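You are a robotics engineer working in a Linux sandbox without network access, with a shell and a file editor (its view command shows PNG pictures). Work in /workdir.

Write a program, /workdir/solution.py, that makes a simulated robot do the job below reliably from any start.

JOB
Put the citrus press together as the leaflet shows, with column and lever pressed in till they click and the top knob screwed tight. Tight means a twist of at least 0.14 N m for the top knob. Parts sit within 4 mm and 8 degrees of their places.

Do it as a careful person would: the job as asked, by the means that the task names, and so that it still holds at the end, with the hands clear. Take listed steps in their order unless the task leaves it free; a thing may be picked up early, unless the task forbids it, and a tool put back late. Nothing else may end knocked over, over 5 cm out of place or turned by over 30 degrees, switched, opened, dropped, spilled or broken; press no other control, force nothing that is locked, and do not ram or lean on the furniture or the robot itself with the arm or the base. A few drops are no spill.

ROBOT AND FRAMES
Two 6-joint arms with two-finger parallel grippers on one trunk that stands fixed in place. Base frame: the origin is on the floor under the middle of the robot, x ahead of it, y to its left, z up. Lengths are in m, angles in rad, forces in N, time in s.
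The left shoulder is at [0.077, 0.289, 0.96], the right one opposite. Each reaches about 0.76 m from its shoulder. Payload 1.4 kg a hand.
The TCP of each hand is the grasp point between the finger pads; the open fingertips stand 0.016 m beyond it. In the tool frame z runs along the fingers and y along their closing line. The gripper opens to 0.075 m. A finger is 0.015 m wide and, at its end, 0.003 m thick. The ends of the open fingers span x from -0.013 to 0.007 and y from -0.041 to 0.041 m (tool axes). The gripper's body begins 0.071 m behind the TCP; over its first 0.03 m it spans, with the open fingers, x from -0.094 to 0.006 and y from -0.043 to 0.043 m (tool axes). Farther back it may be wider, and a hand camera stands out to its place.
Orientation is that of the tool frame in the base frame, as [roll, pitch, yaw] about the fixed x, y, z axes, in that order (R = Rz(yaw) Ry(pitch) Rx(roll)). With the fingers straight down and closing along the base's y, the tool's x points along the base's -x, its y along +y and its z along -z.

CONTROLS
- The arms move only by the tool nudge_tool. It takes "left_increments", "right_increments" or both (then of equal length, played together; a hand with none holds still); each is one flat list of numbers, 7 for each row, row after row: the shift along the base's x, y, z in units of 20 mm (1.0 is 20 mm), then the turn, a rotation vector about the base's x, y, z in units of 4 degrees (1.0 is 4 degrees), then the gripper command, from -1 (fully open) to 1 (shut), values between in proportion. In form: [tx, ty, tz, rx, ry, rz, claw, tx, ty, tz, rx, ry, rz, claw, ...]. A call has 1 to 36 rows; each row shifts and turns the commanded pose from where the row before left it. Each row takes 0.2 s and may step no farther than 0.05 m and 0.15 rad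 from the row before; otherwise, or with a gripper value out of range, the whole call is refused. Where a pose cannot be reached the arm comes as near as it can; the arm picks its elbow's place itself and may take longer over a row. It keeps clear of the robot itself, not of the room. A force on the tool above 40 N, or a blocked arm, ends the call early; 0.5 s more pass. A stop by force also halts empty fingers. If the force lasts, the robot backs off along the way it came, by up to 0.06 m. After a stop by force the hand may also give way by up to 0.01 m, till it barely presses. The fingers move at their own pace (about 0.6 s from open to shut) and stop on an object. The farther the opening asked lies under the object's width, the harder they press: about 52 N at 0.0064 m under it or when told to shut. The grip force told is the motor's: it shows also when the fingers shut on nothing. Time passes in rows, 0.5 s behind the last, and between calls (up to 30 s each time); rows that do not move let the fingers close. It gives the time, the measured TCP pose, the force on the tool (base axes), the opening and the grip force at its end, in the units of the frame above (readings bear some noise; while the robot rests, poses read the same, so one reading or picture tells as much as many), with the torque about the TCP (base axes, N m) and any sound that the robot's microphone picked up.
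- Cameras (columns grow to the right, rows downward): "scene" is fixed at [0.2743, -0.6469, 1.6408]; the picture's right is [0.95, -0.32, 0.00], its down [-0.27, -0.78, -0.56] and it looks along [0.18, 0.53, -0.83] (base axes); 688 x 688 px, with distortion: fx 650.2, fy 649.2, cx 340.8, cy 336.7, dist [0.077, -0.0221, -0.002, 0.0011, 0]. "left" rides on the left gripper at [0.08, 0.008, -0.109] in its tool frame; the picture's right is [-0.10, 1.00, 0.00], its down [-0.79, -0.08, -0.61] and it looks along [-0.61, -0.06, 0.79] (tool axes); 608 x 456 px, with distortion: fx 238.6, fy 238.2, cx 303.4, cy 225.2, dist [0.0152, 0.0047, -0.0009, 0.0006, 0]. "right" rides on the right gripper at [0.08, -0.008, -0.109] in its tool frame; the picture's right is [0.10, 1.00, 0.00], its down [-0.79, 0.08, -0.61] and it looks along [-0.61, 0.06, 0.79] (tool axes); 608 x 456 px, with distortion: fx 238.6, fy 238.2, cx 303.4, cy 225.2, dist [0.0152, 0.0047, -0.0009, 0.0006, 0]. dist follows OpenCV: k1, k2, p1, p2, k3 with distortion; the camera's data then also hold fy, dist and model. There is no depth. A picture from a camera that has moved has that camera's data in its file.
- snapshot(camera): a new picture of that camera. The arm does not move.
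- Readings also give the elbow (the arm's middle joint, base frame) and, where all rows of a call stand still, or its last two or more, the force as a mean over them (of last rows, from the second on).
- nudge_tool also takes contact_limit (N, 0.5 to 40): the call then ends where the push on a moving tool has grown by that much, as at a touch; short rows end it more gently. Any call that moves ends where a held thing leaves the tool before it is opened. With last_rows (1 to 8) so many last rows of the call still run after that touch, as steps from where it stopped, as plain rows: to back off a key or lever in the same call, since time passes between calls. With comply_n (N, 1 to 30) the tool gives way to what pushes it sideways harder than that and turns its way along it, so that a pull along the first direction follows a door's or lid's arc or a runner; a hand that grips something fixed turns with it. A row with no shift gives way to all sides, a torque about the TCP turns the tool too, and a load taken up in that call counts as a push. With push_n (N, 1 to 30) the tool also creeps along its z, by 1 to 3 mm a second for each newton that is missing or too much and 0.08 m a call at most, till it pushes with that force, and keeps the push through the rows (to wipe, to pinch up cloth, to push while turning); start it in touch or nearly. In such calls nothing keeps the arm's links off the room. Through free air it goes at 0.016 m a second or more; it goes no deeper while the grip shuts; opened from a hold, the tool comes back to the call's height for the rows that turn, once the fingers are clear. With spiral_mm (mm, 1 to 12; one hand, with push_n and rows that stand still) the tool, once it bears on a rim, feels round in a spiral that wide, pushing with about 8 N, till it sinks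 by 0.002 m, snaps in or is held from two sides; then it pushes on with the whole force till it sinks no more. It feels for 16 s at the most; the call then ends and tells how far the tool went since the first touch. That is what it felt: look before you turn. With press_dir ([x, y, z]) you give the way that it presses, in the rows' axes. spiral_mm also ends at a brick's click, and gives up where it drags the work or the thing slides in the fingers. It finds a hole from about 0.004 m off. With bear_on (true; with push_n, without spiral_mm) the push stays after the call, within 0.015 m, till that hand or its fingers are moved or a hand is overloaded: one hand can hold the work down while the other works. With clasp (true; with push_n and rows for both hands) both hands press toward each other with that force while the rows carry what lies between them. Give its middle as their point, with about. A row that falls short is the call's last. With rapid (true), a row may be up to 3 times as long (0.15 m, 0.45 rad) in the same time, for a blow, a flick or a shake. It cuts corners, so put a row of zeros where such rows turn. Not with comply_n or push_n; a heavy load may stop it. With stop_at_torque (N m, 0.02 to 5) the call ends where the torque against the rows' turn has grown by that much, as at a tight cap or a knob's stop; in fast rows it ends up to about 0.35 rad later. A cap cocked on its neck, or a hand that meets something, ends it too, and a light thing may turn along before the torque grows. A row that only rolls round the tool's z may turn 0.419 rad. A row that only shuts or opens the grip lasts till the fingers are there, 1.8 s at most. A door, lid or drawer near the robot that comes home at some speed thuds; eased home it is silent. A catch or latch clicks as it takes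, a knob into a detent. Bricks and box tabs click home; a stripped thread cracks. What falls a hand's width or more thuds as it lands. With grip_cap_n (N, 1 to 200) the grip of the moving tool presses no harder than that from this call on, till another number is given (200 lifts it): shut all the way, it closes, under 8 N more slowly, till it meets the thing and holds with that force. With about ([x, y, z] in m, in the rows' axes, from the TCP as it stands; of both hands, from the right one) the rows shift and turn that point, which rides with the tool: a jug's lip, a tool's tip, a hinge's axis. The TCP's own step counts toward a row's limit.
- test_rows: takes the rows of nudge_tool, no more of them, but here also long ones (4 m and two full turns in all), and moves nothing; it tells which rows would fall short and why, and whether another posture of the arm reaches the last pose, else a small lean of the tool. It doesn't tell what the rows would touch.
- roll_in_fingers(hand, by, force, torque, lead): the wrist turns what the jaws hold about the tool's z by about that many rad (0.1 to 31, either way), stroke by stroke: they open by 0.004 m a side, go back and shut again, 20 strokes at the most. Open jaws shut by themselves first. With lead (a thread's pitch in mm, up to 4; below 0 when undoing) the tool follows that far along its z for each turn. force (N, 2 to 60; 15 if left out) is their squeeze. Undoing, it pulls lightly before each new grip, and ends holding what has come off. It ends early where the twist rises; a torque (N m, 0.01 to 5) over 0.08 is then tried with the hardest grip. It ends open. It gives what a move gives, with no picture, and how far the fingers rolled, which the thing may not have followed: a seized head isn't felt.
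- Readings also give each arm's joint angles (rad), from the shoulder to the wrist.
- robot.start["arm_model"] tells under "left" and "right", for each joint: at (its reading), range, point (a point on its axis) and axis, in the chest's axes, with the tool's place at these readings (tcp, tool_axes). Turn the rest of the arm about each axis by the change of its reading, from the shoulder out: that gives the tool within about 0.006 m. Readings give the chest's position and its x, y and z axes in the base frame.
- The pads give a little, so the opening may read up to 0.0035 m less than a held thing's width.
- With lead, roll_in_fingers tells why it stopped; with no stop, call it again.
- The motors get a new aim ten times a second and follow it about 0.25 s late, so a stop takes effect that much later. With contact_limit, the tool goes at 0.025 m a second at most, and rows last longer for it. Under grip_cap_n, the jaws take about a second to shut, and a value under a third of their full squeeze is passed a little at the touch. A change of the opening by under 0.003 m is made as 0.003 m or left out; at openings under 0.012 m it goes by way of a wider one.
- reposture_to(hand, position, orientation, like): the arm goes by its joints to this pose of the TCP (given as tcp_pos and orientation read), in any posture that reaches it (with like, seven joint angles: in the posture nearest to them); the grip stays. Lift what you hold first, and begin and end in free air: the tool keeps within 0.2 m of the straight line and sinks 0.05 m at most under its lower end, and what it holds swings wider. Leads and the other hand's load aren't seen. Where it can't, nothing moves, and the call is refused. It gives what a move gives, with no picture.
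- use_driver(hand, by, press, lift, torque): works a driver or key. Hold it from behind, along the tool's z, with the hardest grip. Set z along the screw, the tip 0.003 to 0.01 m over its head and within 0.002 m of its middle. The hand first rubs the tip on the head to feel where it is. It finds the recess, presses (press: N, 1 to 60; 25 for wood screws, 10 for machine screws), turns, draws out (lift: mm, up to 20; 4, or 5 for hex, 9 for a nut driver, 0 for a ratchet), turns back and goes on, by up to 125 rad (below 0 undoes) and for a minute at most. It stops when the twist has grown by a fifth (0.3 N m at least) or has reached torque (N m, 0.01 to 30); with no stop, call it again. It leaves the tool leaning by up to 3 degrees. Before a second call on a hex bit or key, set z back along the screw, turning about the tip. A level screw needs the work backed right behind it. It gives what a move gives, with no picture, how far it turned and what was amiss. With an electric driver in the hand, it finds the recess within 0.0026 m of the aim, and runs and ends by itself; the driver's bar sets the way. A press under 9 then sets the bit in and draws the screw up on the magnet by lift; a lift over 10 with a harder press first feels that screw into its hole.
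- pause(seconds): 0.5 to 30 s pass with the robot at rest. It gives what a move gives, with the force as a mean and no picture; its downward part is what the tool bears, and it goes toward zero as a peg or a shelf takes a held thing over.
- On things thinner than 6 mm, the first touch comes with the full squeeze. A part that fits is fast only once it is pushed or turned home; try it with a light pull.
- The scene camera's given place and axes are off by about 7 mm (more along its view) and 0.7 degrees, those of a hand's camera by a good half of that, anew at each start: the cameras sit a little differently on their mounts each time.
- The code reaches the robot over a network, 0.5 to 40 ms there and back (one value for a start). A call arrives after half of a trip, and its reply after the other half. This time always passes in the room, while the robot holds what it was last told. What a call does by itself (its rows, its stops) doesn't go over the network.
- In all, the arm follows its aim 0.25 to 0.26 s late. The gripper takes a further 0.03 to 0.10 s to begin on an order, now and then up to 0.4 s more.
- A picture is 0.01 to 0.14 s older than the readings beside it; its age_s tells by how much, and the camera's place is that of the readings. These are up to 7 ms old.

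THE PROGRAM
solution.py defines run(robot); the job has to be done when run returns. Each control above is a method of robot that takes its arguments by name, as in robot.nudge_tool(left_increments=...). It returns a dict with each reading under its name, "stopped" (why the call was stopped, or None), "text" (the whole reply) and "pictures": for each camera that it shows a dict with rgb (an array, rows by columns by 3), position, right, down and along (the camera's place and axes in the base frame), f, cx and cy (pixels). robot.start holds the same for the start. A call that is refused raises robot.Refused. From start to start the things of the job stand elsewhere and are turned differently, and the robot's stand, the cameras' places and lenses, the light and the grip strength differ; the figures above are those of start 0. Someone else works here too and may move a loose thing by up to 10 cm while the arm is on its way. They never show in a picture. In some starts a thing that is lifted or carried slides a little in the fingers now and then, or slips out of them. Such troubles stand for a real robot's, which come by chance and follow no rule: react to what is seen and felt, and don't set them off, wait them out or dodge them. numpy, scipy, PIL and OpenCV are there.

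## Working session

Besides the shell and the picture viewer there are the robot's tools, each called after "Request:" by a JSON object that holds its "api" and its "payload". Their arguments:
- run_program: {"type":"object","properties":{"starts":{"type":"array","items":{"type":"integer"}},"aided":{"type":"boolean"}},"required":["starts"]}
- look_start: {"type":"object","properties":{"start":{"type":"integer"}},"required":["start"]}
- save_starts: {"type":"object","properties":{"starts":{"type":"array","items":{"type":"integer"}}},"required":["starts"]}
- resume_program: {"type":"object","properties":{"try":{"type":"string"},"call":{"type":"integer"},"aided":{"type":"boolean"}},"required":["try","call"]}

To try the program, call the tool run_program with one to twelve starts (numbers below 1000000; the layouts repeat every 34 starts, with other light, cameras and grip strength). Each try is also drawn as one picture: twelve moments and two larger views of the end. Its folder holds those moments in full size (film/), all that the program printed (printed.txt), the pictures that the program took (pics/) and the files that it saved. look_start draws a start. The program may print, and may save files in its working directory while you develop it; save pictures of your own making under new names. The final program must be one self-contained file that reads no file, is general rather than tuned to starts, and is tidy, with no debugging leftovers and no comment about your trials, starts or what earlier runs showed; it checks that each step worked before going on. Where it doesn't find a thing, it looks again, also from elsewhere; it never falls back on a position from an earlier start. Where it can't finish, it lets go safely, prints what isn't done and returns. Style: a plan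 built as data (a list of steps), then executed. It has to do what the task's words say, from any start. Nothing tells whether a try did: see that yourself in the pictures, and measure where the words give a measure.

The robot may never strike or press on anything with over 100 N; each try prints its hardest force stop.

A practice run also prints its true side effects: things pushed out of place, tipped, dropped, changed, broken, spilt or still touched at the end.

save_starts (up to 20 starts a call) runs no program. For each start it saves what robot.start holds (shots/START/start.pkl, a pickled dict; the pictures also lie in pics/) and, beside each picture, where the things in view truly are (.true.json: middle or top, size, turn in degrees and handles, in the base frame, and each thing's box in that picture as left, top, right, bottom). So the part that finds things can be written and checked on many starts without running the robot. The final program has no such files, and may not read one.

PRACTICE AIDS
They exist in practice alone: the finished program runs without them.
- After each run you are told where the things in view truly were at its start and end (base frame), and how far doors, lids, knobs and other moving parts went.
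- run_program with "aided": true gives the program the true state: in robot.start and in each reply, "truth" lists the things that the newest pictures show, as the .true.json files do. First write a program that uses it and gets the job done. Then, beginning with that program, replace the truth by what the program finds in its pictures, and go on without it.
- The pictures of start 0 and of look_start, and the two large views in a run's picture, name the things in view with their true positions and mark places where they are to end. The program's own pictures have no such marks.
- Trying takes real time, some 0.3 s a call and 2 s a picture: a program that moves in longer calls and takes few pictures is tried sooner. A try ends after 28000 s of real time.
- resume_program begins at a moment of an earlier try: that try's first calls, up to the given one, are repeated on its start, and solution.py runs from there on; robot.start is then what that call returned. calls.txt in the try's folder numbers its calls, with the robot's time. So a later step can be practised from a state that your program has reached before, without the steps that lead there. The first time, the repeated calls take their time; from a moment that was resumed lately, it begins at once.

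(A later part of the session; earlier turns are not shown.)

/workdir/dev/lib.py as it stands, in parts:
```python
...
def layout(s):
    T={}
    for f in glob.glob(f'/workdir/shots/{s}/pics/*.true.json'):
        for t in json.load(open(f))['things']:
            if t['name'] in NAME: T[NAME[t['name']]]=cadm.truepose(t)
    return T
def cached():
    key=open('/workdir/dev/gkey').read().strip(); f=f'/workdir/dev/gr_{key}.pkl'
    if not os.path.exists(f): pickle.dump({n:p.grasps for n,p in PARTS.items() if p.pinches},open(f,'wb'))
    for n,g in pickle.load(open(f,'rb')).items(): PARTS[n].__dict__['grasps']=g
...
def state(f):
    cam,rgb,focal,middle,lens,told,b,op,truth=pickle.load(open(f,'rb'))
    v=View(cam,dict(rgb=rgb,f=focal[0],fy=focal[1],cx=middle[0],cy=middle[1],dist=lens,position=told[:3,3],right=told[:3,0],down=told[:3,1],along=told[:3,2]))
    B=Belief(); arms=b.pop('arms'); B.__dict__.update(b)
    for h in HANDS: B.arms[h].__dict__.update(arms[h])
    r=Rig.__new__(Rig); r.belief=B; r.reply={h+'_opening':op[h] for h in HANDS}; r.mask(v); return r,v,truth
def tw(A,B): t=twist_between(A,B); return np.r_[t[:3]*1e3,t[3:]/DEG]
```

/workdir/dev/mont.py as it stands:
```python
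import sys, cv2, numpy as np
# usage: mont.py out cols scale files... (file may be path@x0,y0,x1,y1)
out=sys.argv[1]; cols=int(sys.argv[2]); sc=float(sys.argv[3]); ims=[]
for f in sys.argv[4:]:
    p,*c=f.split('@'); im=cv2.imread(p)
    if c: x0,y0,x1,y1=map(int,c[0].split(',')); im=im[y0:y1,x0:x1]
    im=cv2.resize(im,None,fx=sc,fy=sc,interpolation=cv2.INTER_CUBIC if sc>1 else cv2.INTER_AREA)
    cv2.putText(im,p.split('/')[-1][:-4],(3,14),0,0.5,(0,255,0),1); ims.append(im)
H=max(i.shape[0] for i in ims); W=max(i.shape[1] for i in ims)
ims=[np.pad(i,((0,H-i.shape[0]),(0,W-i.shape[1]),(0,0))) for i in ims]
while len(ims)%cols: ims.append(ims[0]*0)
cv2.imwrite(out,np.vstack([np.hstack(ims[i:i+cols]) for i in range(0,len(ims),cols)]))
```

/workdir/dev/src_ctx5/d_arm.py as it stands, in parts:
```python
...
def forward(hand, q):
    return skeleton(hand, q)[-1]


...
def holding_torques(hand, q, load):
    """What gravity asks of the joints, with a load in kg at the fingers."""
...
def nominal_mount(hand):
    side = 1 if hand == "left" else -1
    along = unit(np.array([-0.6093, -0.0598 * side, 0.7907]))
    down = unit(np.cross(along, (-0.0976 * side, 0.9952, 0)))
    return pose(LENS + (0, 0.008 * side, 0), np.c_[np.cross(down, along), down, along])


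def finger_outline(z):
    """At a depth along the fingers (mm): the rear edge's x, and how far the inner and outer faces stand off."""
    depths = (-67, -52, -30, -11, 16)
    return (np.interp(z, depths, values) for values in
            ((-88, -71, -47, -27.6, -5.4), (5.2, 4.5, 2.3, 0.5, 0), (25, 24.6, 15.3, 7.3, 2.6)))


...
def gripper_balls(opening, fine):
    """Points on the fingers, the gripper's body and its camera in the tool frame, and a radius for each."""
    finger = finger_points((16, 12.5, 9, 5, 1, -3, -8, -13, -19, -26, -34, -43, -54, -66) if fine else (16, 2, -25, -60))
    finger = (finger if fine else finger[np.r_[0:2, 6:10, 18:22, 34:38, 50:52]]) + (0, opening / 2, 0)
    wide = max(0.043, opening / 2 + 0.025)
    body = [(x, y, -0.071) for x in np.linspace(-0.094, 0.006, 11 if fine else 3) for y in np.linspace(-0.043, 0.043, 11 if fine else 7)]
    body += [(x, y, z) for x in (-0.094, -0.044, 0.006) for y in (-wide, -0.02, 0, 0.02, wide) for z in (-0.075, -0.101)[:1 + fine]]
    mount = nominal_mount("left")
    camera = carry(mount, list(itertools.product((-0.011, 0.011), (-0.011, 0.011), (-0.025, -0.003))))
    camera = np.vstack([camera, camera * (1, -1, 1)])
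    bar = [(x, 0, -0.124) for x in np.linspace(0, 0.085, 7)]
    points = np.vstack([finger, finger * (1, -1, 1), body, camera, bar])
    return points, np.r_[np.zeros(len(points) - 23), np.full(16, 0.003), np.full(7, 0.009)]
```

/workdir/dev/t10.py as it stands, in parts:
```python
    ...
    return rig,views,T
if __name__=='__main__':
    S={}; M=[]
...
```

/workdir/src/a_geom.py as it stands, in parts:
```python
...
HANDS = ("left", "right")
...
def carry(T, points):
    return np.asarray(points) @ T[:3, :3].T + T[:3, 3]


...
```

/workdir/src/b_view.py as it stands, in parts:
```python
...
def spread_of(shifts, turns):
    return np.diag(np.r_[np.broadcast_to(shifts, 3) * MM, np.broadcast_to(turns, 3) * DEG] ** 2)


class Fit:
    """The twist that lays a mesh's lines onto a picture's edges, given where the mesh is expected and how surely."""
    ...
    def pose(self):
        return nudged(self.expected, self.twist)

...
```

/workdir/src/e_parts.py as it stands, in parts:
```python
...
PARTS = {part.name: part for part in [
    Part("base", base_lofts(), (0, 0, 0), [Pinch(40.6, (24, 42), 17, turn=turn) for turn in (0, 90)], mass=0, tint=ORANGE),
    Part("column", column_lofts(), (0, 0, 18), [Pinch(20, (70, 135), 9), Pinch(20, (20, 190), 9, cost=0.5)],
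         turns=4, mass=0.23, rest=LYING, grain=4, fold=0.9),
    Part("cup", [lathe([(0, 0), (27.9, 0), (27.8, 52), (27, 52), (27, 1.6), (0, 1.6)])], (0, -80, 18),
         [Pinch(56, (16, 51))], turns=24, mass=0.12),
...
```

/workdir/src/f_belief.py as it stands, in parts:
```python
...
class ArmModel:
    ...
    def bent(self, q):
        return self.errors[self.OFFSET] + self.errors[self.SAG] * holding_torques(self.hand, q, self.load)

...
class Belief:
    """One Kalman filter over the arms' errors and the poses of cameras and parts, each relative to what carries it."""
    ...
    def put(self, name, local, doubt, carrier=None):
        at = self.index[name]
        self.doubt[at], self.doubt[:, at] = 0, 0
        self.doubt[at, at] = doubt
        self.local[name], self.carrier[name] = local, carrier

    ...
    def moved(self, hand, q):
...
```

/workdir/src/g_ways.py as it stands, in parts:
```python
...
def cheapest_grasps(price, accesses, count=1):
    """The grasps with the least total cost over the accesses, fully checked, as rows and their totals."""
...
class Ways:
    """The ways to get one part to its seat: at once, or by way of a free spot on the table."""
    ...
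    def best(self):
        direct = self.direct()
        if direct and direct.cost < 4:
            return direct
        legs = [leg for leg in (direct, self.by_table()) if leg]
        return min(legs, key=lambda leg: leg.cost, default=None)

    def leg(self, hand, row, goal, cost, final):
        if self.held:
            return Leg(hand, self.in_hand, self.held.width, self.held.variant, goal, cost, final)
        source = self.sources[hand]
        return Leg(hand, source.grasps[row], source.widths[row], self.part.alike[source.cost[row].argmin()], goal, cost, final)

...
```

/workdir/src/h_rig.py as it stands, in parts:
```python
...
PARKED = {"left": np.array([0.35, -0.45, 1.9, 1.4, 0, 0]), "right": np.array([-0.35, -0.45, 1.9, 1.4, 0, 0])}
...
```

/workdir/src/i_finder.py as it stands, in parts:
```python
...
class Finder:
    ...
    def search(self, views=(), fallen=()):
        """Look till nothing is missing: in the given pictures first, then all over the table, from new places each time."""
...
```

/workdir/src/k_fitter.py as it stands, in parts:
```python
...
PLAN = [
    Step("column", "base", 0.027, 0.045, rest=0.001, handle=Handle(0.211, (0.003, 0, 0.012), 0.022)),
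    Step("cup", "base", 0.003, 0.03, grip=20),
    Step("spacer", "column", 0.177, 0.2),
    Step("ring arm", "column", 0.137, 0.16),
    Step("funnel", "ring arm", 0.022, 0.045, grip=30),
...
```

View /workdir/v/a.png

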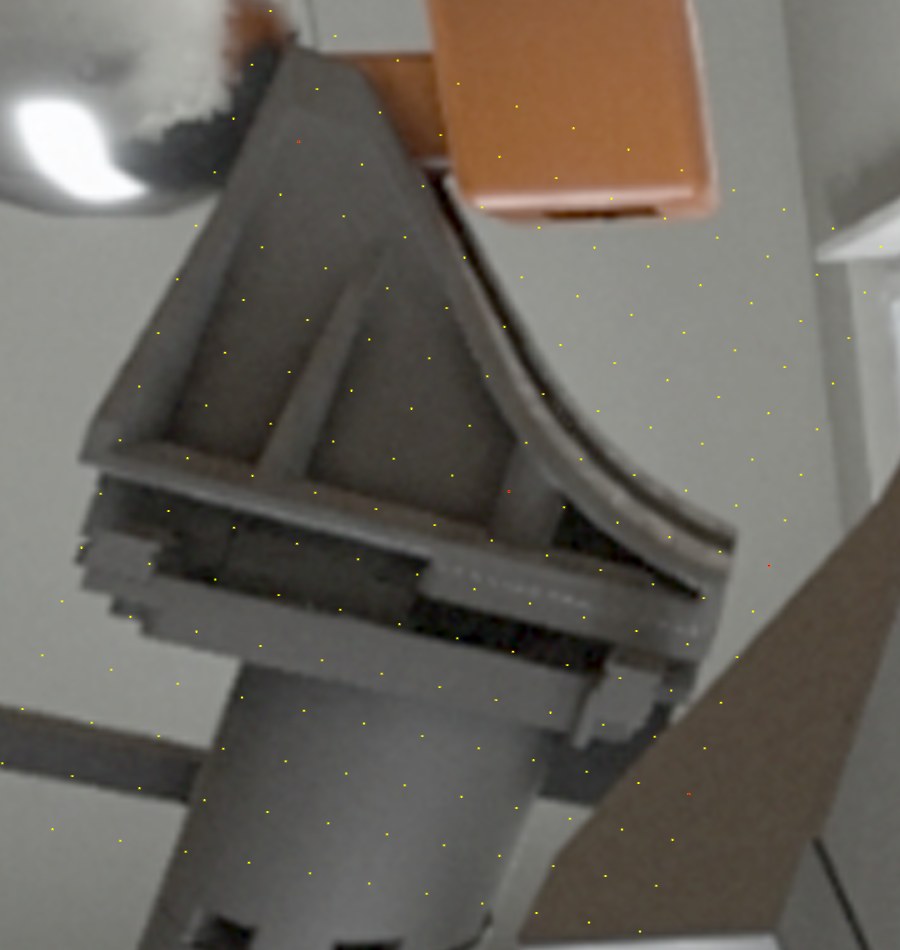

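```bash
cd /workdir && python - <<'EOF'
def sub(f,a,b,n=1):
    s=open(f).read(); assert s.count(a)>=1,(f,a); open(f,'w').write(s.replace(a,b) if n==0 else s.replace(a,b,n))
sub('src/d_arm.py','''    depths = (-67, -52, -30, -11, 16)
    return (np.interp(z, depths, values) for values in
            ((-88, -71, -47, -27.6, -5.4), (5.2, 4.5, 2.3, 0.5, 0), (25, 24.6, 15.3, 7.3, 2.6)))''',
'''    depths = (-67, -49, -42, -30, -11, 16)
    return (np.interp(z, depths, values) for values in
            ((-93, -93, -70, -49, -27.6, -5.4), (5.2, 4.2, 3.5, 2.3, 0.5, 0), (25, 24, 20.4, 15.3, 7.3, 2.6)))''')
sub('src/d_arm.py','-26, -34, -43, -54, -66) if fine else (16, 2, -25, -60))','-26, -34, -42, -49, -60) if fine else (16, 2, -25, -49))')
EOF
cat dev/gkey; echo h1 > dev/gkey; cd dev; (time python -c "from lib import *; cached()") 2>&1 | grep real; cd ..; awk '$1>398 && $1<414' runs/034_start3/log.txt | cut -c1-140; awk '$1>=236 && $1<=246' runs/034_start3/moves.txt | cut -c1-200;  awk '$1>589 && $1<640' runs/034_start3/log.txt | cut -c1-160
```

```text
2
real	1m1.559s
 398.9 settle True [-0.1 -1.7 -1.  -0.3  0.2 -0.1] bias [-0.5  2.  -1.3 -1.   0.   0.1] cpu 0.0 calls 1
 403.1  look 242 right lea:0.82/1.8 bas:0.84/1.0 rin:0.61/1.1 cup:0.79/0.4 spa:0.78/0.8 spr:0.42/0.6 fun:0.67/1.4 buf:0.78/0.3
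 403.1 best funnel right cost 1.5 final True w 2 at [38.9  0.  49. ] pick (57, 20) place (42, 22) [415.5 -45.8] cpu 2.5 calls 0
 408.5  look 245 right lea:0.90/0.8 bas:0.73/0.5 fun:0.63/0.7 spr:0.46/0.4 buf:0.69/1.1
 410.1 settle True [ 0.5 -0.2  1.   0.1  0.1  0.2] bias [-0.5  2.  -1.3 -1.   0.   0.1] cpu 0.0 calls 0
 410.1  look 247 right lea:0.87/1.7 fun:0.64/0.4 bas:0.65/1.2 spr:0.44/0.4 buf:0.68/0.8
 411.6 settle True [ 0.2  0.6  0.9 -0.   0.1  0.1] bias [-0.5  2.  -1.3 -1.   0.   0.1] cpu 0.0 calls 0
 413.1 SNAG the fingers did not close on the funnel
236 236 r 3 [ 0.872  0.864  1.335  0.647  0.057 -0.101] dq [ 1.4  6.2 -2.5 -7.1 -2.  -3.4] F [ 0.4 -0.3  1.  -0.1  0.  -0. ] op 2.8 
237 237 r 1 [ 0.869  0.875  1.336  0.642  0.056 -0.1  ] dq [  2.6   2.3  -0.8 -11.1  -2.2  -3.2] F [ 3.7  4.1 -1.3 -0.1  0.1 -0. ] op 2.8 
238 238 r 3 [ 0.872  0.881  1.347  0.613  0.056 -0.101] dq [ 1.3 13.7 -0.4 -9.9 -0.9 -2.7] F [ 0.8 -0.2  2.  -0.   0.1  0. ] op 2.8 
239 239 r 1 [ 0.872  0.88   1.344  0.616  0.056 -0.099] dq [ 2.2  7.4  2.7 -7.7 -1.3 -4.9] F [ 0.8  0.8  1.  -0.   0.1  0. ] op 2.8 
240 240 r 1 [ 0.872  0.88   1.348  0.607  0.056 -0.104] dq [ 2.2  7.4 -1.1  0.9 -1.3 -0.3] F [ 0.7  0.8  1.1 -0.   0.1  0. ] op 15.9 
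241 241 r 4 [ 0.87   0.798  1.258  0.784  0.056 -0.108] dq [ 2.  -6.3 -9.3  8.5 -1.6 -0.1] F [-3.2 -2.8 -1.4  0.  -0.   0. ] op 15.9 
243 243 r 1 [ 0.87   0.797  1.257  0.784  0.054 -0.107] dq [ 1.5 -5.3 -8.8  8.2  0.5 -0.6] F [ 0.2  0.5 -0.7  0.1  0.   0. ] op 25.8 
244 244 r 5 [1.034 0.834 1.17  0.858 0.006 0.065] dq [ 5.5  7.5 -8.6  9.5 -9.1  6.7] F [-0.6 -2.4  0.3  0.   0.   0. ] op 25.8 
246 246 r 3 [1.036 0.871 1.24  0.753 0.008 0.059] dq [ 4.2  9.4 -0.1 -5.4 -9.1  5. ] F [ 0.7 -0.2  0.6 -0.1  0.1 -0. ] op 25.8 
 590.4 CHECKPOINT spring 356
 590.4 ===== head
 590.4  look 357 scene lea:0.77/0.6 bas:0.77/0.1 hea:0.60/0.1 rin:0.71/0.1 fun:0.75/0.2 str:0.71/0.2 cup:0.63/0.0 col:0.38/0.1 spa:0.85/0.1 buf:0.83/0.0 spr:0.6
 590.4 best head right cost 2.5 final True w 40 at [  0. -25.  31.] pick (103, 25) place (12, 25) [493.3 -29.4] cpu 0.0 calls 0
 601.5  look 361 right lea:0.85/2.0 hea:0.59/0.9 lev:0.72/1.3 bas:0.72/0.3 kno:0.60/1.5 rin:0.70/0.4 cup:0.69/0.2
 605.3 settle False [-4.4  1.2  7.4  0.3  0.8  0.1] bias [ -0.9  20.7  12.1 -40.   -3.6  -1.3] cpu 0.0 calls 3
 605.3  look 366 right lea:0.88/0.2 hea:0.60/1.7 lev:0.60/2.4 bas:0.73/0.8 kno:0.48/1.8 cup:0.63/0.1
 609.0 settle False [-7.9  1.8 28.8  1.   1.2 -0.1] bias [  3.7  40.   40.  -40.  -23.9  -7.1] cpu 0.0 calls 3
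 609.0 SNAG the fingers do not get round the head
 635.5 admit head 0.95 [ 422.6 -350.2  762.5] up [0. 0. 1.] cpu 0.0 calls 0
 635.5 search done cpu 6.9 calls 0
 635.5  look 383 scene lea:0.78/0.6 bas:0.73/0.1 rin:0.66/0.0 col:0.50/0.1 cup:0.63/0.0 fun:0.73/0.1 spr:0.57/0.2 spa:0.83/0.1 str:0.61/0.2 buf:0.83/0.0 lev:0.4
 635.5 best head right cost 3.0 final True w 40 at [  0. -25.  31.] pick (103, 25) place (12, 25) [493.3 -29.3] cpu 0.0 calls 0
```

```bash
cd /workdir && awk '$1>779 && $1<900' runs/034_start8/log.txt | cut -c1-150 | sed -E 's/ +/ /g'; echo; awk '$1>253 && $1<410' runs/034_start4/log.txt | grep -v " z " | cut -c1-130| sed -E 's/ +/ /g'
```

```text
 779.1 DONE knob off [-0.4 -0.3 -0.1 0.2 -0.3 -2.5]
 780.2 CHECKPOINT knob 449
 780.2 ===== lever
 780.2 look 450 scene lea:0.61/0.6 bas:0.80/0.1 hea:0.54/0.3 rin:0.60/0.2 fun:0.66/0.2 str:0.53/0.1 cup:0.67/0.0 spr:0.56/0.1 lev:0.64/1.2 spa:0.82/0
 780.2 best lever right cost 4.4 final True w 10 at [ 0. -12. 52.] pick (-92, 6) place (66, 96) [ 524.1 -109.3] cpu 8.3 calls 0
 796.5 look 453 right lea!:0.31/2.5 lev!:0.01/0.6
 796.5 SNAG the lever is not where it was
 830.4 admit lever 1.01 [ 647.1 -327.5 750.9] up [1. 0. 0.] cpu 0.0 calls 0
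 830.4 search done cpu 2.6 calls 0
 830.4 look 467 scene lea:0.65/0.3 bas:0.74/0.1 rin:0.53/0.3 cup:0.69/0.0 fun:0.61/0.1 str:0.43/0.2 spa:0.78/0.1 lev:0.66/0.9
 830.4 SNAG no way to bring the lever to its seat
 870.6 admit lever 0.96 [ 649.3 -327.9 750.9] up [1. 0. 0.] cpu 0.0 calls 0
 870.6 search done cpu 2.3 calls 0
 870.6 look 479 scene lea:0.70/0.3 bas:0.77/0.1 cup:0.72/0.0 fun:0.75/0.1 lev:0.75/0.4 rin:0.59/0.2
 870.6 best lever right cost 2.8 final True w 10 at [-0. 12. 56.] pick (-91, 2) place (66, 91) [ 523.8 -109.3] cpu 0.2 calls 0
 879.1 look 482 right lea:0.95/1.9 lev:0.46/1.3
 880.6 settle True [ 1. 0.5 2.5 0. -0.1 -0.2] bias [0. 0. 0. 0. 0. 0.] cpu 0.0 calls 0
 880.6 look 484 right lea:0.93/1.7 lev:0.49/1.2
 883.5 settle True [-1.1 -0.2 0.7 -0. 0.2 0. ] bias [-0.1 1.8 3.5 1.9 0.1 -0.9] cpu 0.0 calls 2
 886.2 look 490 right lea:0.96/0.5 lev:0.54/0.5
 886.2 take lever opening 8.9 inhand [ 0.1 2.2 -0.7 -0.1 0. 0. ] F [-2.3 0.2 -1.2] dz 11.8 cpu 1.0 calls 11
 886.2 best lever right cost 0.1 final True w 10 at [ 0.1 14.2 55.3] pick (-91, 1) place (66, 91) [ 523.8 -109.3] cpu 0.0 calls 0
 894.3 look 492 right lea:0.76/1.0 hea:0.40/2.2 kno:0.40/1.1 buf:0.81/0.4 lev:0.42/1.7

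 254.1 CHECKPOINT spacer 140
 254.1 ===== ring arm
 254.1 look 141 scene lea:0.62/1.7 bas:0.76/0.1 hea:0.60/0.2 str:0.83/0.1 fun:0.62/0.2 col:0.58/0.3 rin:0.75/0.2 cup:0.71/0.2 lev
 254.1 by_table ring arm left cost 3.6 cpu 3.0 calls 0
 254.1 best ring arm left cost 3.6 final False w 38 at [ 0. -10. 27.] pick (6, -5) place (-119, -5) [329.8 46.6] cpu 3.0 calls 
 267.0 look 145 left lea:0.98/0.9 rin:0.79/0.9 spr:0.57/2.0 buf:0.82/1.7
 269.2 settle True [ 0.4 -0.7 -0.1 -0. -0. 0. ] bias [-0.8 2.3 -7.4 3.2 1.3 -0. ] cpu 0.0 calls 1
 269.2 look 148 left lea:0.94/1.8 rin:0.78/1.2 spr:0.55/0.8 buf:0.87/0.8
 271.6 settle True [ 1.5 -0.2 -1.1 -0. -0.1 0. ] bias [-0.9 -2.4 2.8 -0.5 0.3 0.8] cpu 0.0 calls 1
 273.0 REPLY 152 {'stopped': 'stopped in row 5 (left hand): the held thing left the tool; the commanded pose is now the measured
 275.5 SNAG the ring arm slipped out of the fingers
 298.8 admit ring arm 1.17 [452.9 172. 753.5] up [0. 0. 1.] cpu 0.0 calls 0
 298.8 search done cpu 13.0 calls 0
 298.8 look 167 scene lea:0.65/1.5 bas:0.78/0.1 hea:0.60/0.2 str:0.84/0.1 fun:0.70/0.2 col:0.59/0.3 cup:0.73/0.1 rin:0.74/0.2 lev
 298.8 by_table ring arm left cost 3.7 cpu 3.3 calls 0
 298.8 best ring arm left cost 3.7 final False w 38 at [ 0. -16. 33.] pick (5, 25) place (-109, 25) [368.9 -30.2] cpu 3.3 calls 
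 321.9 look 170 left lea:0.91/1.4 rin:0.85/0.9 spr:0.56/1.7 buf:0.60/1.9
 324.2 settle True [ 0.5 0.8 -1.1 0.3 -0.1 0.2] bias [-1.4 0.4 2.4 0.1 1.4 -2.3] cpu 0.0 calls 1
 324.2 look 173 left lea:0.87/1.9 rin:0.82/0.7 spr:0.57/0.6
 326.4 settle True [-0.3 0.8 -0.6 0.2 0.1 0.2] bias [0.3 0.9 2.2 0. 2.2 0.5] cpu 0.0 calls 1
 329.6 look 178 left lea:0.92/0.7 rin:0.82/0.3 spr:0.56/1.0
 329.6 take ring arm opening 37.4 inhand [-0.1 -0.9 -0.9 -0.4 0.1 -0. ] F [-0.1 -0.4 -3.1] dz 10.9 cpu 1.5 calls 11
 329.6 by_table ring arm left cost 2.8 cpu 2.2 calls 0
 329.6 best ring arm left cost 2.8 final False w 38 at [ -0.1 -16.9 32.1] pick (6, 25) place (-109, 25) [368.9 -30.2] cpu 2.2 cal
 329.6 REPLY 179 {'stopped': 'stopped in row 16 (left hand): the held thing left the tool; the commanded pose is now the measure
 337.4 SNAG stopped in row 16 (left hand): the held thing left the tool; the commanded pose is now the measured one
 364.2 admit ring arm 1.14 [412.7 84.2 753.5] up [0. 0. 1.] cpu 0.0 calls 0
 364.2 search done cpu 14.5 calls 0
 364.2 look 194 scene lea:0.67/1.3 bas:0.78/0.1 hea:0.60/0.2 str:0.85/0.1 fun:0.71/0.1 col:0.61/0.3 rin:0.72/0.3 cup:0.73/0.2 lev
 364.2 best ring arm right cost 2.4 final True w 7 at [ 37.5 -78. 22. ] pick (104, 30) place (-3, 30) [ 429.1 -197.7] cpu 0.1 ca
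 392.4 look 198 right rin:0.77/0.7
 394.1 settle True [-0.3 1.6 1.1 0.2 -0.1 0.1] bias [0. 0. 0. 0. 0. 0.] cpu 0.0 calls 0
 394.1 look 200 right rin:0.76/0.8
 395.6 settle True [ 0.2 -0.3 1.1 -0.2 0. 0.1] bias [0. 0. 0. 0. 0. 0.] cpu 0.0 calls 0
 398.0 look 204 right rin!:0.75/5.7
 398.0 take ring arm opening 7.2 inhand [ 0. 0.4 1.5 0. -0. -0. ] F [-0.2 0.6 -2.4] dz 14.9 cpu 1.7 calls 10
 398.0 best ring arm right cost 0.1 final True w 7 at [ 37.5 -77.6 23.5] pick (104, 30) place (-3, 30) [ 429.1 -197.7] cpu 0.0 ca
 405.5 look 206 right lea:0.82/2.7 bas:0.89/0.7 rin:0.77/5.2 spr:0.56/1.1 cup:0.74/1.3
```

```bash
cd /workdir && o=runs/034_start8/o; python dev/mont.py v/a.png 2 0.7 $o/0453_right.jpg $o/0482_right.jpg;  awk '$1>=450 && $1<=458' runs/034_start8/moves.txt | cut -c1-200; awk '$1>=480 && $1<=484' runs/034_start8/moves.txt | cut -c1-200; awk '$1>=247 && $1<=250' runs/034_start3/moves.txt | cut -c1-200; cat runs/034_start8/pics/*453*json 2>/dev/null| head -c 600; ls runs/034_start8/pics | tail -40 | grep png | tr '\n' ' '
```

```text
451 451 r 1 [ 0.486  0.214  1.693  0.143 -0.018  0.007] dq [  5.3 -18.   -3.8  16.3  -3.3   3.4] F [-0.4 -0.9 -1.9 -0.  -0.   0. ] op 33.5 
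452 452 r 27 [-0.044  1.317  0.349  1.204 -0.11   1.543] dq [ -3.5 -68.2 117.  -49.    0.8  -1.8] F [-3.5  0.5  0.8 -0.  -0.1  0. ] op 33.5 
456 456 r 20 [-0.345 -0.451  1.9    1.402 -0.001  0.007] dq [ -7.3  -4.1   2.4   2.    5.  -10.6] F [ 0.5 -0.2  1.7  0.  -0.  -0. ] op 33.5 
458 459 l 38 [-1.034  1.261  0.557  0.436  0.57  -0.367] dq [-1.7  4.5 -0.1 -1.7  3.4 -3.8] F [-1.7  3.3  0.3  0.   0.  -0. ] op 48.3 
480 480 r 1 [ 0.044  0.841  1.059  0.725 -0.254  0.45 ] dq [ 1.8 10.2 -5.4 -2.   2.   2.5] F [-1.5 -0.1 -0.1  0.   0.   0. ] op 33.5 
481 481 r 15 [-0.084  1.054  0.91   0.793 -0.008  1.497] dq [-2.8  4.6 -0.4  0.6  7.1  2.1] F [-0.6 -0.1  0.1 -0.1 -0.  -0. ] op 33.5 
483 483 r 3 [-0.085  1.113  0.928  0.715 -0.003  1.498] dq [-3.8  6.4  8.7 -9.6  5.1 -6.6] F [ 5.6  0.2 -0.4 -0.   0.1  0. ] op 33.5 
248 248 r 3 [1.039 0.915 1.263 0.689 0.004 0.065] dq [  2.5   4.4   9.8 -13.3  -6.6   5. ] F [-0.6  0.   1.  -0.1  0.   0. ] op 25.8 
249 249 r 1 [ 1.039  0.916  1.27   0.682 -0.001  0.068] dq [ 2.9  3.7  3.  -6.2 -1.   2.6] F [ 0.3  1.   1.8 -0.1 -0.   0. ] op 8.3 
499_scene.png 502_left.png 506_right.png 508_right.png 509_scene.png 513_scene.png 515_left.png 518_right.png 520_right.png 521_scene.png 524_right.png 526_right.png 532_right.png 534_right.png 537_left.png 538_right.png 551_right.png 552_left.png 557_right.png 568_right.png 
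```

View /workdir/v/a.png

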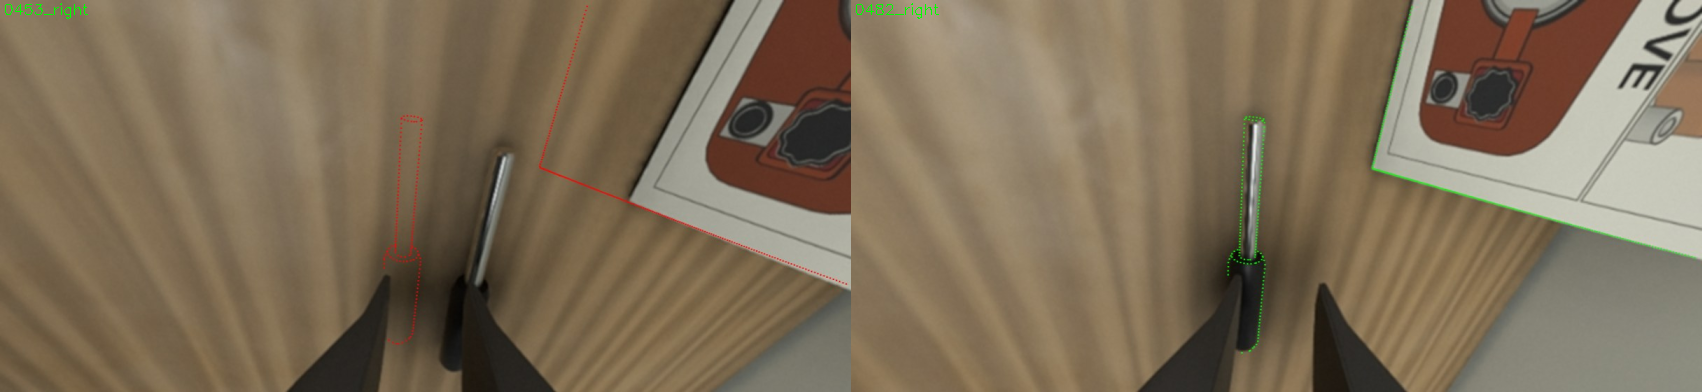

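```bash
cd /workdir/dev && cat > t16.py <<'EOF'
from lib import *
o=[]
for f in sorted(glob.glob('/workdir/runs/034*/o/*_[lr]*.pkl')):
    cam,rgb,focal,middle,lens,told,b,op,truth=pickle.load(open(f,'rb'))
    d=tw(forward(cam,b['arms'][cam]['q'])@nominal_mount(cam),told); o.append((f[14:],cam,d))
for run in ('start3','start4','start8'):
  for h in HANDS:
    D=np.array([d for f,c,d in o if run in f and c==h]); n=np.linalg.norm(D[:,:3],axis=1); m=np.median(n)
    print(run,h,len(D),'%.2f'%m,np.sort(abs(n-m))[-5:])
print([d for f,c,d in o if '0453' in f])
EOF
python t16.py; cat > t9.py <<'EOF'
from lib import *
import resource
cached()
def world(s):
    B=Belief(); L=layout(s)
    for h in HANDS: B.moved(h,PARKED[h])
    for n,T in L.items(): B.put(n,T,np.eye(6))
    area=cv2.convexHull(np.vstack([carry(B.pose(n),PARTS[n].hull)[:,:2] for n in PARTS if n!='leaflet']).astype(np.float32))[:,0]
    return B,area
if __name__=='__main__':
  for s in map(int,sys.argv[1:]):
    B,area=world(s); out=[]; t=time.time()
    for st in PLAN:
        n=st.part; goal=B.pose('base')@PARTS[n].seat; W=Ways(B,n,goal,st.rise,area); leg=W.best()
        if leg is None:
            out.append(n+' NONE:'+' '.join(h[0]+('p' if len(cheapest_grasps(W.price,[W.sources[h]])[0]) else '-')+('g' if len(cheapest_grasps(W.price,[W.sinks[h]])[0]) else '-') for h in HANDS))
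        elif leg.cost>3.5 or not leg.final: out.append(f'{n} {leg.hand[0]}{leg.cost:.1f}{"" if leg.final else "T"}')
        B.put(n,goal,np.eye(6))
    print(s,' | '.join(out),'(%ds %dMB)'%(time.time()-t,resource.getrusage(0).ru_maxrss//1024),flush=True)
EOF
python - <<'EOF'
from lib import *
print([s for s in range(34) if len(layout(s))<13], [(s,set(PARTS)-set(layout(s))) for s in range(34) if len(layout(s))<13])
EOF
```

```text
start3 left 63 0.82 [0.32 0.33 0.34 0.41 0.44]
start3 right 54 0.54 [0.31 0.31 0.34 0.38 0.43]
start4 left 34 1.38 [0.44 0.46 0.47 0.57 0.68]
start4 right 71 0.47 [0.4  0.42 0.46 0.57 0.69]
start8 left 42 1.14 [0.28 0.28 0.32 0.33 0.46]
start8 right 61 0.44 [0.34 0.35 0.37 0.43 0.65]
[array([-0.11, -0.02, -0.71, -0.08,  0.22, -0.11])]
[0, 1, 2, 3, 4, 5, 6, 7, 8, 9, 10, 11, 12, 13, 14, 15, 16, 18, 20, 21, 22, 24, 25, 26, 27, 28, 29, 30, 31, 32, 33] [(0, {'leaflet'}), (1, {'leaflet'}), (2, {'leaflet'}), (3, {'leaflet'}), (4, {'leaflet'}), (5, {'leaflet'}), (6, {'leaflet'}), (7, {'leaflet'}), (8, {'leaflet'}), (9, {'leaflet'}), (10, {'leaflet'}), (11, {'leaflet'}), (12, {'leaflet'}), (13, {'leaflet'}), (14, {'leaflet'}), (15, {'leaflet'}), (16, {'leaflet'}), (18, {'leaflet'}), (20, {'leaflet'}), (21, {'leaflet'}), (22, {'leaflet'}), (24, {'leaflet'}), (25, {'leaflet'}), (26, {'leaflet'}), (27, {'leaflet'}), (28, {'leaflet'}), (29, {'leaflet'}), (30, {'leaflet'}), (31, {'leaflet'}), (32, {'leaflet'}), (33, {'leaflet'})]
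```

```bash
cd /workdir/dev && cat > t16.py <<'EOF'
from lib import *
r,v,_=state('/workdir/runs/034_start8/o/0453_right.pkl'); B=r.belief; a=B.arms['right']; q0=a.q.copy()
print(q0,a.bent(q0),holding_torques('right',q0,0.0)); print(a.errors.reshape(5,6)*1e3)
for j in range(1,5):
    best=[]
    for d in np.arange(-0.2,0.21,0.02):
        a.q=q0+np.eye(6)[j]*d; v.pose=B.pose('right camera')
        best.append((sum(Fit(v,PARTS[n].mesh,B.pose(n),spread_of(2,0.5)).support for n in('leaflet','lever')),round(d,2)))
    print(j,max(best))
s=pickle.load(open('/workdir/shots/8/start.pkl','rb')); print([j['range'] for j in s['arm_model']['right']['joints']] if 'joints' in s['arm_model']['right'] else s['arm_model']['right'])
EOF
python t16.py | cut -c1-600; grep -n "right" ../runs/034_start8/calls.txt | head -3; sed -n '1,400p' ../runs/034_start8/moves.txt | awk '{print}' | python -c "
import sys,re
for l in sys.stdin:
    m=re.search(r'\[(.*?)\] dq \[(.*?)\]',l); q=list(map(float,m[1].split()))
    if q[2]<0.75: print(l[:130])
"
```

```text
[-0.04  1.32  0.35  1.2  -0.11  1.54] [-0.    0.    0.01  0.05  0.    0.01] [ 0.   12.65  5.01  0.36  0.05  0.  ]
[[ -4.97  -8.89   8.51  45.41   4.09   7.97]
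 [  0.     1.05   0.36   5.62  11.84   0.  ]
 [ 11.58  -2.47  -4.24  -1.36 -10.79  -3.82]
 [ -0.29   0.7   -1.71  -1.95  -1.56  -0.19]
 [ -0.01   0.03   0.01   0.02   0.05   0.05]]
1 (np.float64(1.1619941104133968), np.float64(0.08))
2 (np.float64(1.5717096860984108), np.float64(0.1))
3 (np.float64(1.2675623133395364), np.float64(0.14))
4 (np.float64(0.448701674293023), np.float64(-0.04))
{'at': [-0.46129, 0.10769, 0.0, 1.78931, 1.24651, 1.57499, -0.46077], 'range': [[-2.58309, 3.01942], [-1.53589, 2.05949], [0.0, 0.0], [0.03491, 3.05433], [-1.53589, 1.53589], [0.03491, 3.10669], [-2.05949, 2.05949]], 'point': [[0.06, -0.3, -0.0409], [0.0779, -0.3089, 0.0], [0.0779, -0.3089, 0.0], [0.1033, -0.3215, 0.2625], [0.3284, -0.4334, 0.2408], [0.3636, -0.4509, 0.1667], [0.3281, -0.4334, 0.1315]], 'axis': [[0.0, 0.0, 1.0], [0.4451, 0.8955, 0.0], [0.0, 0.0, 0.0], [0.4451, 0.8955, 0.0], [0.4451, 0.8955, 0.0], [-0.8955, 0.4451, 0.002], [-0.0037, -0.0029, -1.0]], 'slides': [False, False, Fal
145 145 l 28 [-0.848  0.853  0.692  0.949  0.755 -0.675] dq [ -0.7  -0.7 -22.9 -13.   16.1  -3.2] F [-0.4  3.2 -1.9  0.  -0.  -0. 
312 312 l 20 [-0.824  0.967  0.511  1.025  0.723 -0.651] dq [ 0.6 -5.  -4.7  2.1  4.2 -0.1] F [ 6.9 -6.6  2.5  0.1  0.1 -0.1] op 3
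314 314 l 1 [-0.818  0.942  0.591  0.973  0.706 -0.656] dq [  2.  -14.6  12.7 -19.    1.3   1.8] F [-1.9  2.  -2.5  0.   0.   0. ]
318 318 l 1 [-0.817  0.9    0.705  0.882  0.72  -0.639] dq [ 2.3 -6.  -6.3 -3.2  6.   4.9] F [ 6.9 -8.3  1.8  0.1  0.1 -0.1] op 32
319 319 l 1 [-0.82   0.908  0.686  0.895  0.719 -0.638] dq [ 4.2 -0.8  2.  -4.  -1.  -0.1] F [ 4.5 -3.9  1.3  0.1  0.  -0.1] op 32
320 320 l 3 [-0.82   0.896  0.723  0.862  0.714 -0.64 ] dq [ 4.7 -6.1  0.8 -2.5  1.5 -1.9] F [ 6.7 -7.5  2.9  0.1  0.1 -0.1] op 32
321 321 l 2 [-0.817  0.892  0.738  0.86   0.711 -0.64 ] dq [ 3.2 15.9 -2.8 22.8 -7.4  0.3] F [-1.4  1.   0.2 -0.  -0.1  0. ] op 32
366 366 r 20 [ 0.712  0.882  0.746  1.316 -1.037  1.4  ] dq [  1.7   5.  -21.5  31.4 -10.4   8.3] F [-5.4 -8.9 -3.   0.1  0.1  0.1
370 370 r 20 [ 0.708  0.885  0.739  1.319 -1.035  1.398] dq [  4.8   2.6 -16.1  29.1 -12.5  10.3] F [-5.8 -8.3  0.3 -0.  -0.1  0.1
371 371 r 1 [ 0.708  0.882  0.745  1.314 -1.035  1.394] dq [  5.1   5.1 -22.5  34.5 -12.8  13.7] F [ 1.5  0.8  0.5 -0.   0.   0. ]
374 374 r 20 [ 0.71   0.89   0.719  1.332 -1.04   1.397] dq [ 3.4 -2.7  4.3 16.  -7.4 10.9] F [-5.8 -8.6  0.5  0.1  0.   0. ] op 3
375 375 r 1 [ 0.709  0.887  0.725  1.328 -1.04   1.395] dq [ 4.2 -0.  -1.8 20.7 -7.6 12.3] F [-0.1 -1.6 -0.4 -0.   0.   0. ] op 50
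378 378 r 20 [ 0.71   0.885  0.737  1.323 -1.035  1.4  ] dq [  3.3   2.3 -14.2  25.1 -12.2   7.6] F [-2.2 -5.8 -2.2 -0.   0.   0. 
379 379 r 1 [ 0.708  0.885  0.735  1.322 -1.033  1.397] dq [  5.5   2.  -12.3  26.6 -14.6  11. ] F [-0.2  0.  -0.7 -0.   0.1  0. ]
386 386 r 20 [ 0.711  0.889  0.719  1.34  -1.04   1.413] dq [ 1.6 -9.7 14.3  5.8 -3.9 -3.7] F [-2.4 -5.2  1.3  0.  -0.   0.1] op 3
387 387 r 1 [ 0.709  0.888  0.717  1.345 -1.039  1.408] dq [ 3.6 -8.7 15.9  0.9 -4.6  1.9] F [-1.5 -2.8 -0.8  0.1 -0.1  0. ] op 50
390 390 r 20 [ 0.707  0.885  0.725  1.327 -1.038  1.397] dq [ 4.7 -5.3  5.6 18.9 -5.5 12.4] F [-4.1 -7.   0.4  0.   0.   0.1] op 3
391 391 r 1 [ 0.707  0.888  0.722  1.332 -1.038  1.398] dq [ 5.  -8.2  8.6 14.1 -5.3 11. ] F [ 2.   1.7  0.2 -0.1 -0.   0. ] op 49
394 394 r 20 [ 0.71   0.873  0.743  1.315 -1.037  1.392] dq [  2.3   6.5 -12.   31.7  -7.1  17.5] F [ 6.1  5.8  1.9 -0.1  0.2  0.1
395 395 r 1 [ 0.708  0.879  0.733  1.323 -1.035  1.392] dq [ 3.7  0.9 -1.7 23.7 -9.1 17.3] F [ 1.2  0.1 -0.3 -0.  -0.   0. ] op 50
408 408 r 20 [ 0.709  0.892  0.729  1.328 -1.036  1.409] dq [  3.8 -14.5  14.    8.5  -7.3   0.3] F [-5.4 -7.8 -0.4  0.   0.   0.1
409 409 r 1 [ 0.706  0.889  0.733  1.325 -1.034  1.406] dq [  6.  -11.   10.3  12.3  -9.6   3.4] F [ 0.3  0.2 -0.6 -0.  -0.   0. ]
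412 412 r 20 [ 0.708  0.888  0.739  1.32  -1.041  1.406] dq [  4.4 -10.8   4.2  17.3  -2.5   3.5] F [ 3.6  3.   0.  -0.   0.   0. 
413 413 r 1 [ 0.708  0.888  0.74   1.32  -1.041  1.404] dq [  4.7 -10.3   3.1  16.8  -2.7   5.2] F [-1.2 -2.  -1.3  0.1 -0.   0.1]
416 416 r 20 [ 0.71   0.88   0.745  1.317 -1.043  1.407] dq [ 2.1 -2.2 -2.4 20.3 -0.3  2.5] F [-5.9 -8.7 -0.1  0.1  0.1  0.1] op 3
417 417 r 1 [ 0.708  0.879  0.744  1.315 -1.041  1.403] dq [ 4.8 -1.3 -0.9 22.3 -2.7  6.4] F [ 0.4  0.4 -0.3  0.   0.   0. ] op 50
424 424 r 20 [ 0.71   0.882  0.747  1.313 -1.043  1.403] dq [  5.9 -16.6   9.2  25.   -3.5   3.4] F [-4.1 -7.2 -0.2  0.1 -0.   0.1
425 425 r 1 [ 0.708  0.886  0.738  1.321 -1.043  1.408] dq [  8.  -20.5  18.3  17.3  -3.   -1.2] F [-0.6 -0.1 -1.1 -0.   0.   0. ]
432 432 r 20 [ 0.708  0.887  0.74   1.319 -1.048  1.405] dq [  7.9 -21.7  16.3  18.6   2.    1.4] F [-3.8 -8.8  0.   0.  -0.1  0. 
433 433 r 1 [ 0.708  0.892  0.734  1.326 -1.051  1.409] dq [  8.1 -26.3  23.   11.6   4.4  -2.6] F [-0.6 -0.5 -1.   0.   0.  -0. ]
436 436 r 20 [ 0.706  0.876  0.742  1.31  -1.06   1.402] dq [ 10.3 -10.3  14.2  28.   14.3   4.8] F [ 0.1 -1.4  0.  -0.   0.1  0.1
452 452 r 27 [-0.044  1.317  0.349  1.204 -0.11   1.543] dq [ -3.5 -68.2 117.  -49.    0.8  -1.8] F [-3.5  0.5  0.8 -0.  -0.1  0. 
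458 459 l 38 [-1.034  1.261  0.557  0.436  0.57  -0.367] dq [-1.7  4.5 -0.1 -1.7  3.4 -3.8] F [-1.7  3.3  0.3  0.   0.  -0. ] op 4
463 463 r 15 [-0.035  0.786  0.711  1.24  -0.009 -0.004] dq [  3.2  14.9 -21.1  12.7  -1.8  -4.3] F [-3.7  1.3 -1.5  0.   0.  -0. 
472 472 l 33 [-1.034  1.232  0.62   0.403  0.567 -0.369] dq [ -3.2  23.2 -44.   23.   -2.9  -2.8] F [-2.2  2.3  0.8  0.   0.   0. 
```

```bash
cd /workdir; wc -l src/*.py; cat dev/build.py; ls runs | tail -5
```

```text
   216 src/a_geom.py
   294 src/b_view.py
    23 src/c_hand.py
   141 src/d_arm.py
   166 src/e_parts.py
   157 src/f_belief.py
   125 src/g_room.py
   208 src/g_ways.py
   263 src/h_rig.py
   244 src/i_finder.py
   142 src/j_hands.py
   340 src/k_fitter.py
  2319 total
# usage: build.py [dev files...]  -> solution.py
import sys,glob,hashlib,os,subprocess
src=''.join(open(f).read() for f in sorted(glob.glob('/workdir/src/*.py')))
if len(sys.argv)>1:
    key=open('/workdir/dev/gkey').read().strip(); f=f'/workdir/dev/gr_{key}.pkl'
    if not os.path.exists(f): subprocess.run(['python','-c','import sys;sys.path.insert(0,"/workdir/dev");from lib import *;cached()'])
    src+=f'\n_GRASPS={f!r}\n'+''.join(open('/workdir/dev/'+f+'.py').read() for f in sys.argv[1:])
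open('/workdir/solution.py','w').write(src); compile(src,'s','exec'); print(len(src.splitlines()),'lines')
033_start131
034_start3
034_start4
034_start7
034_start8
```

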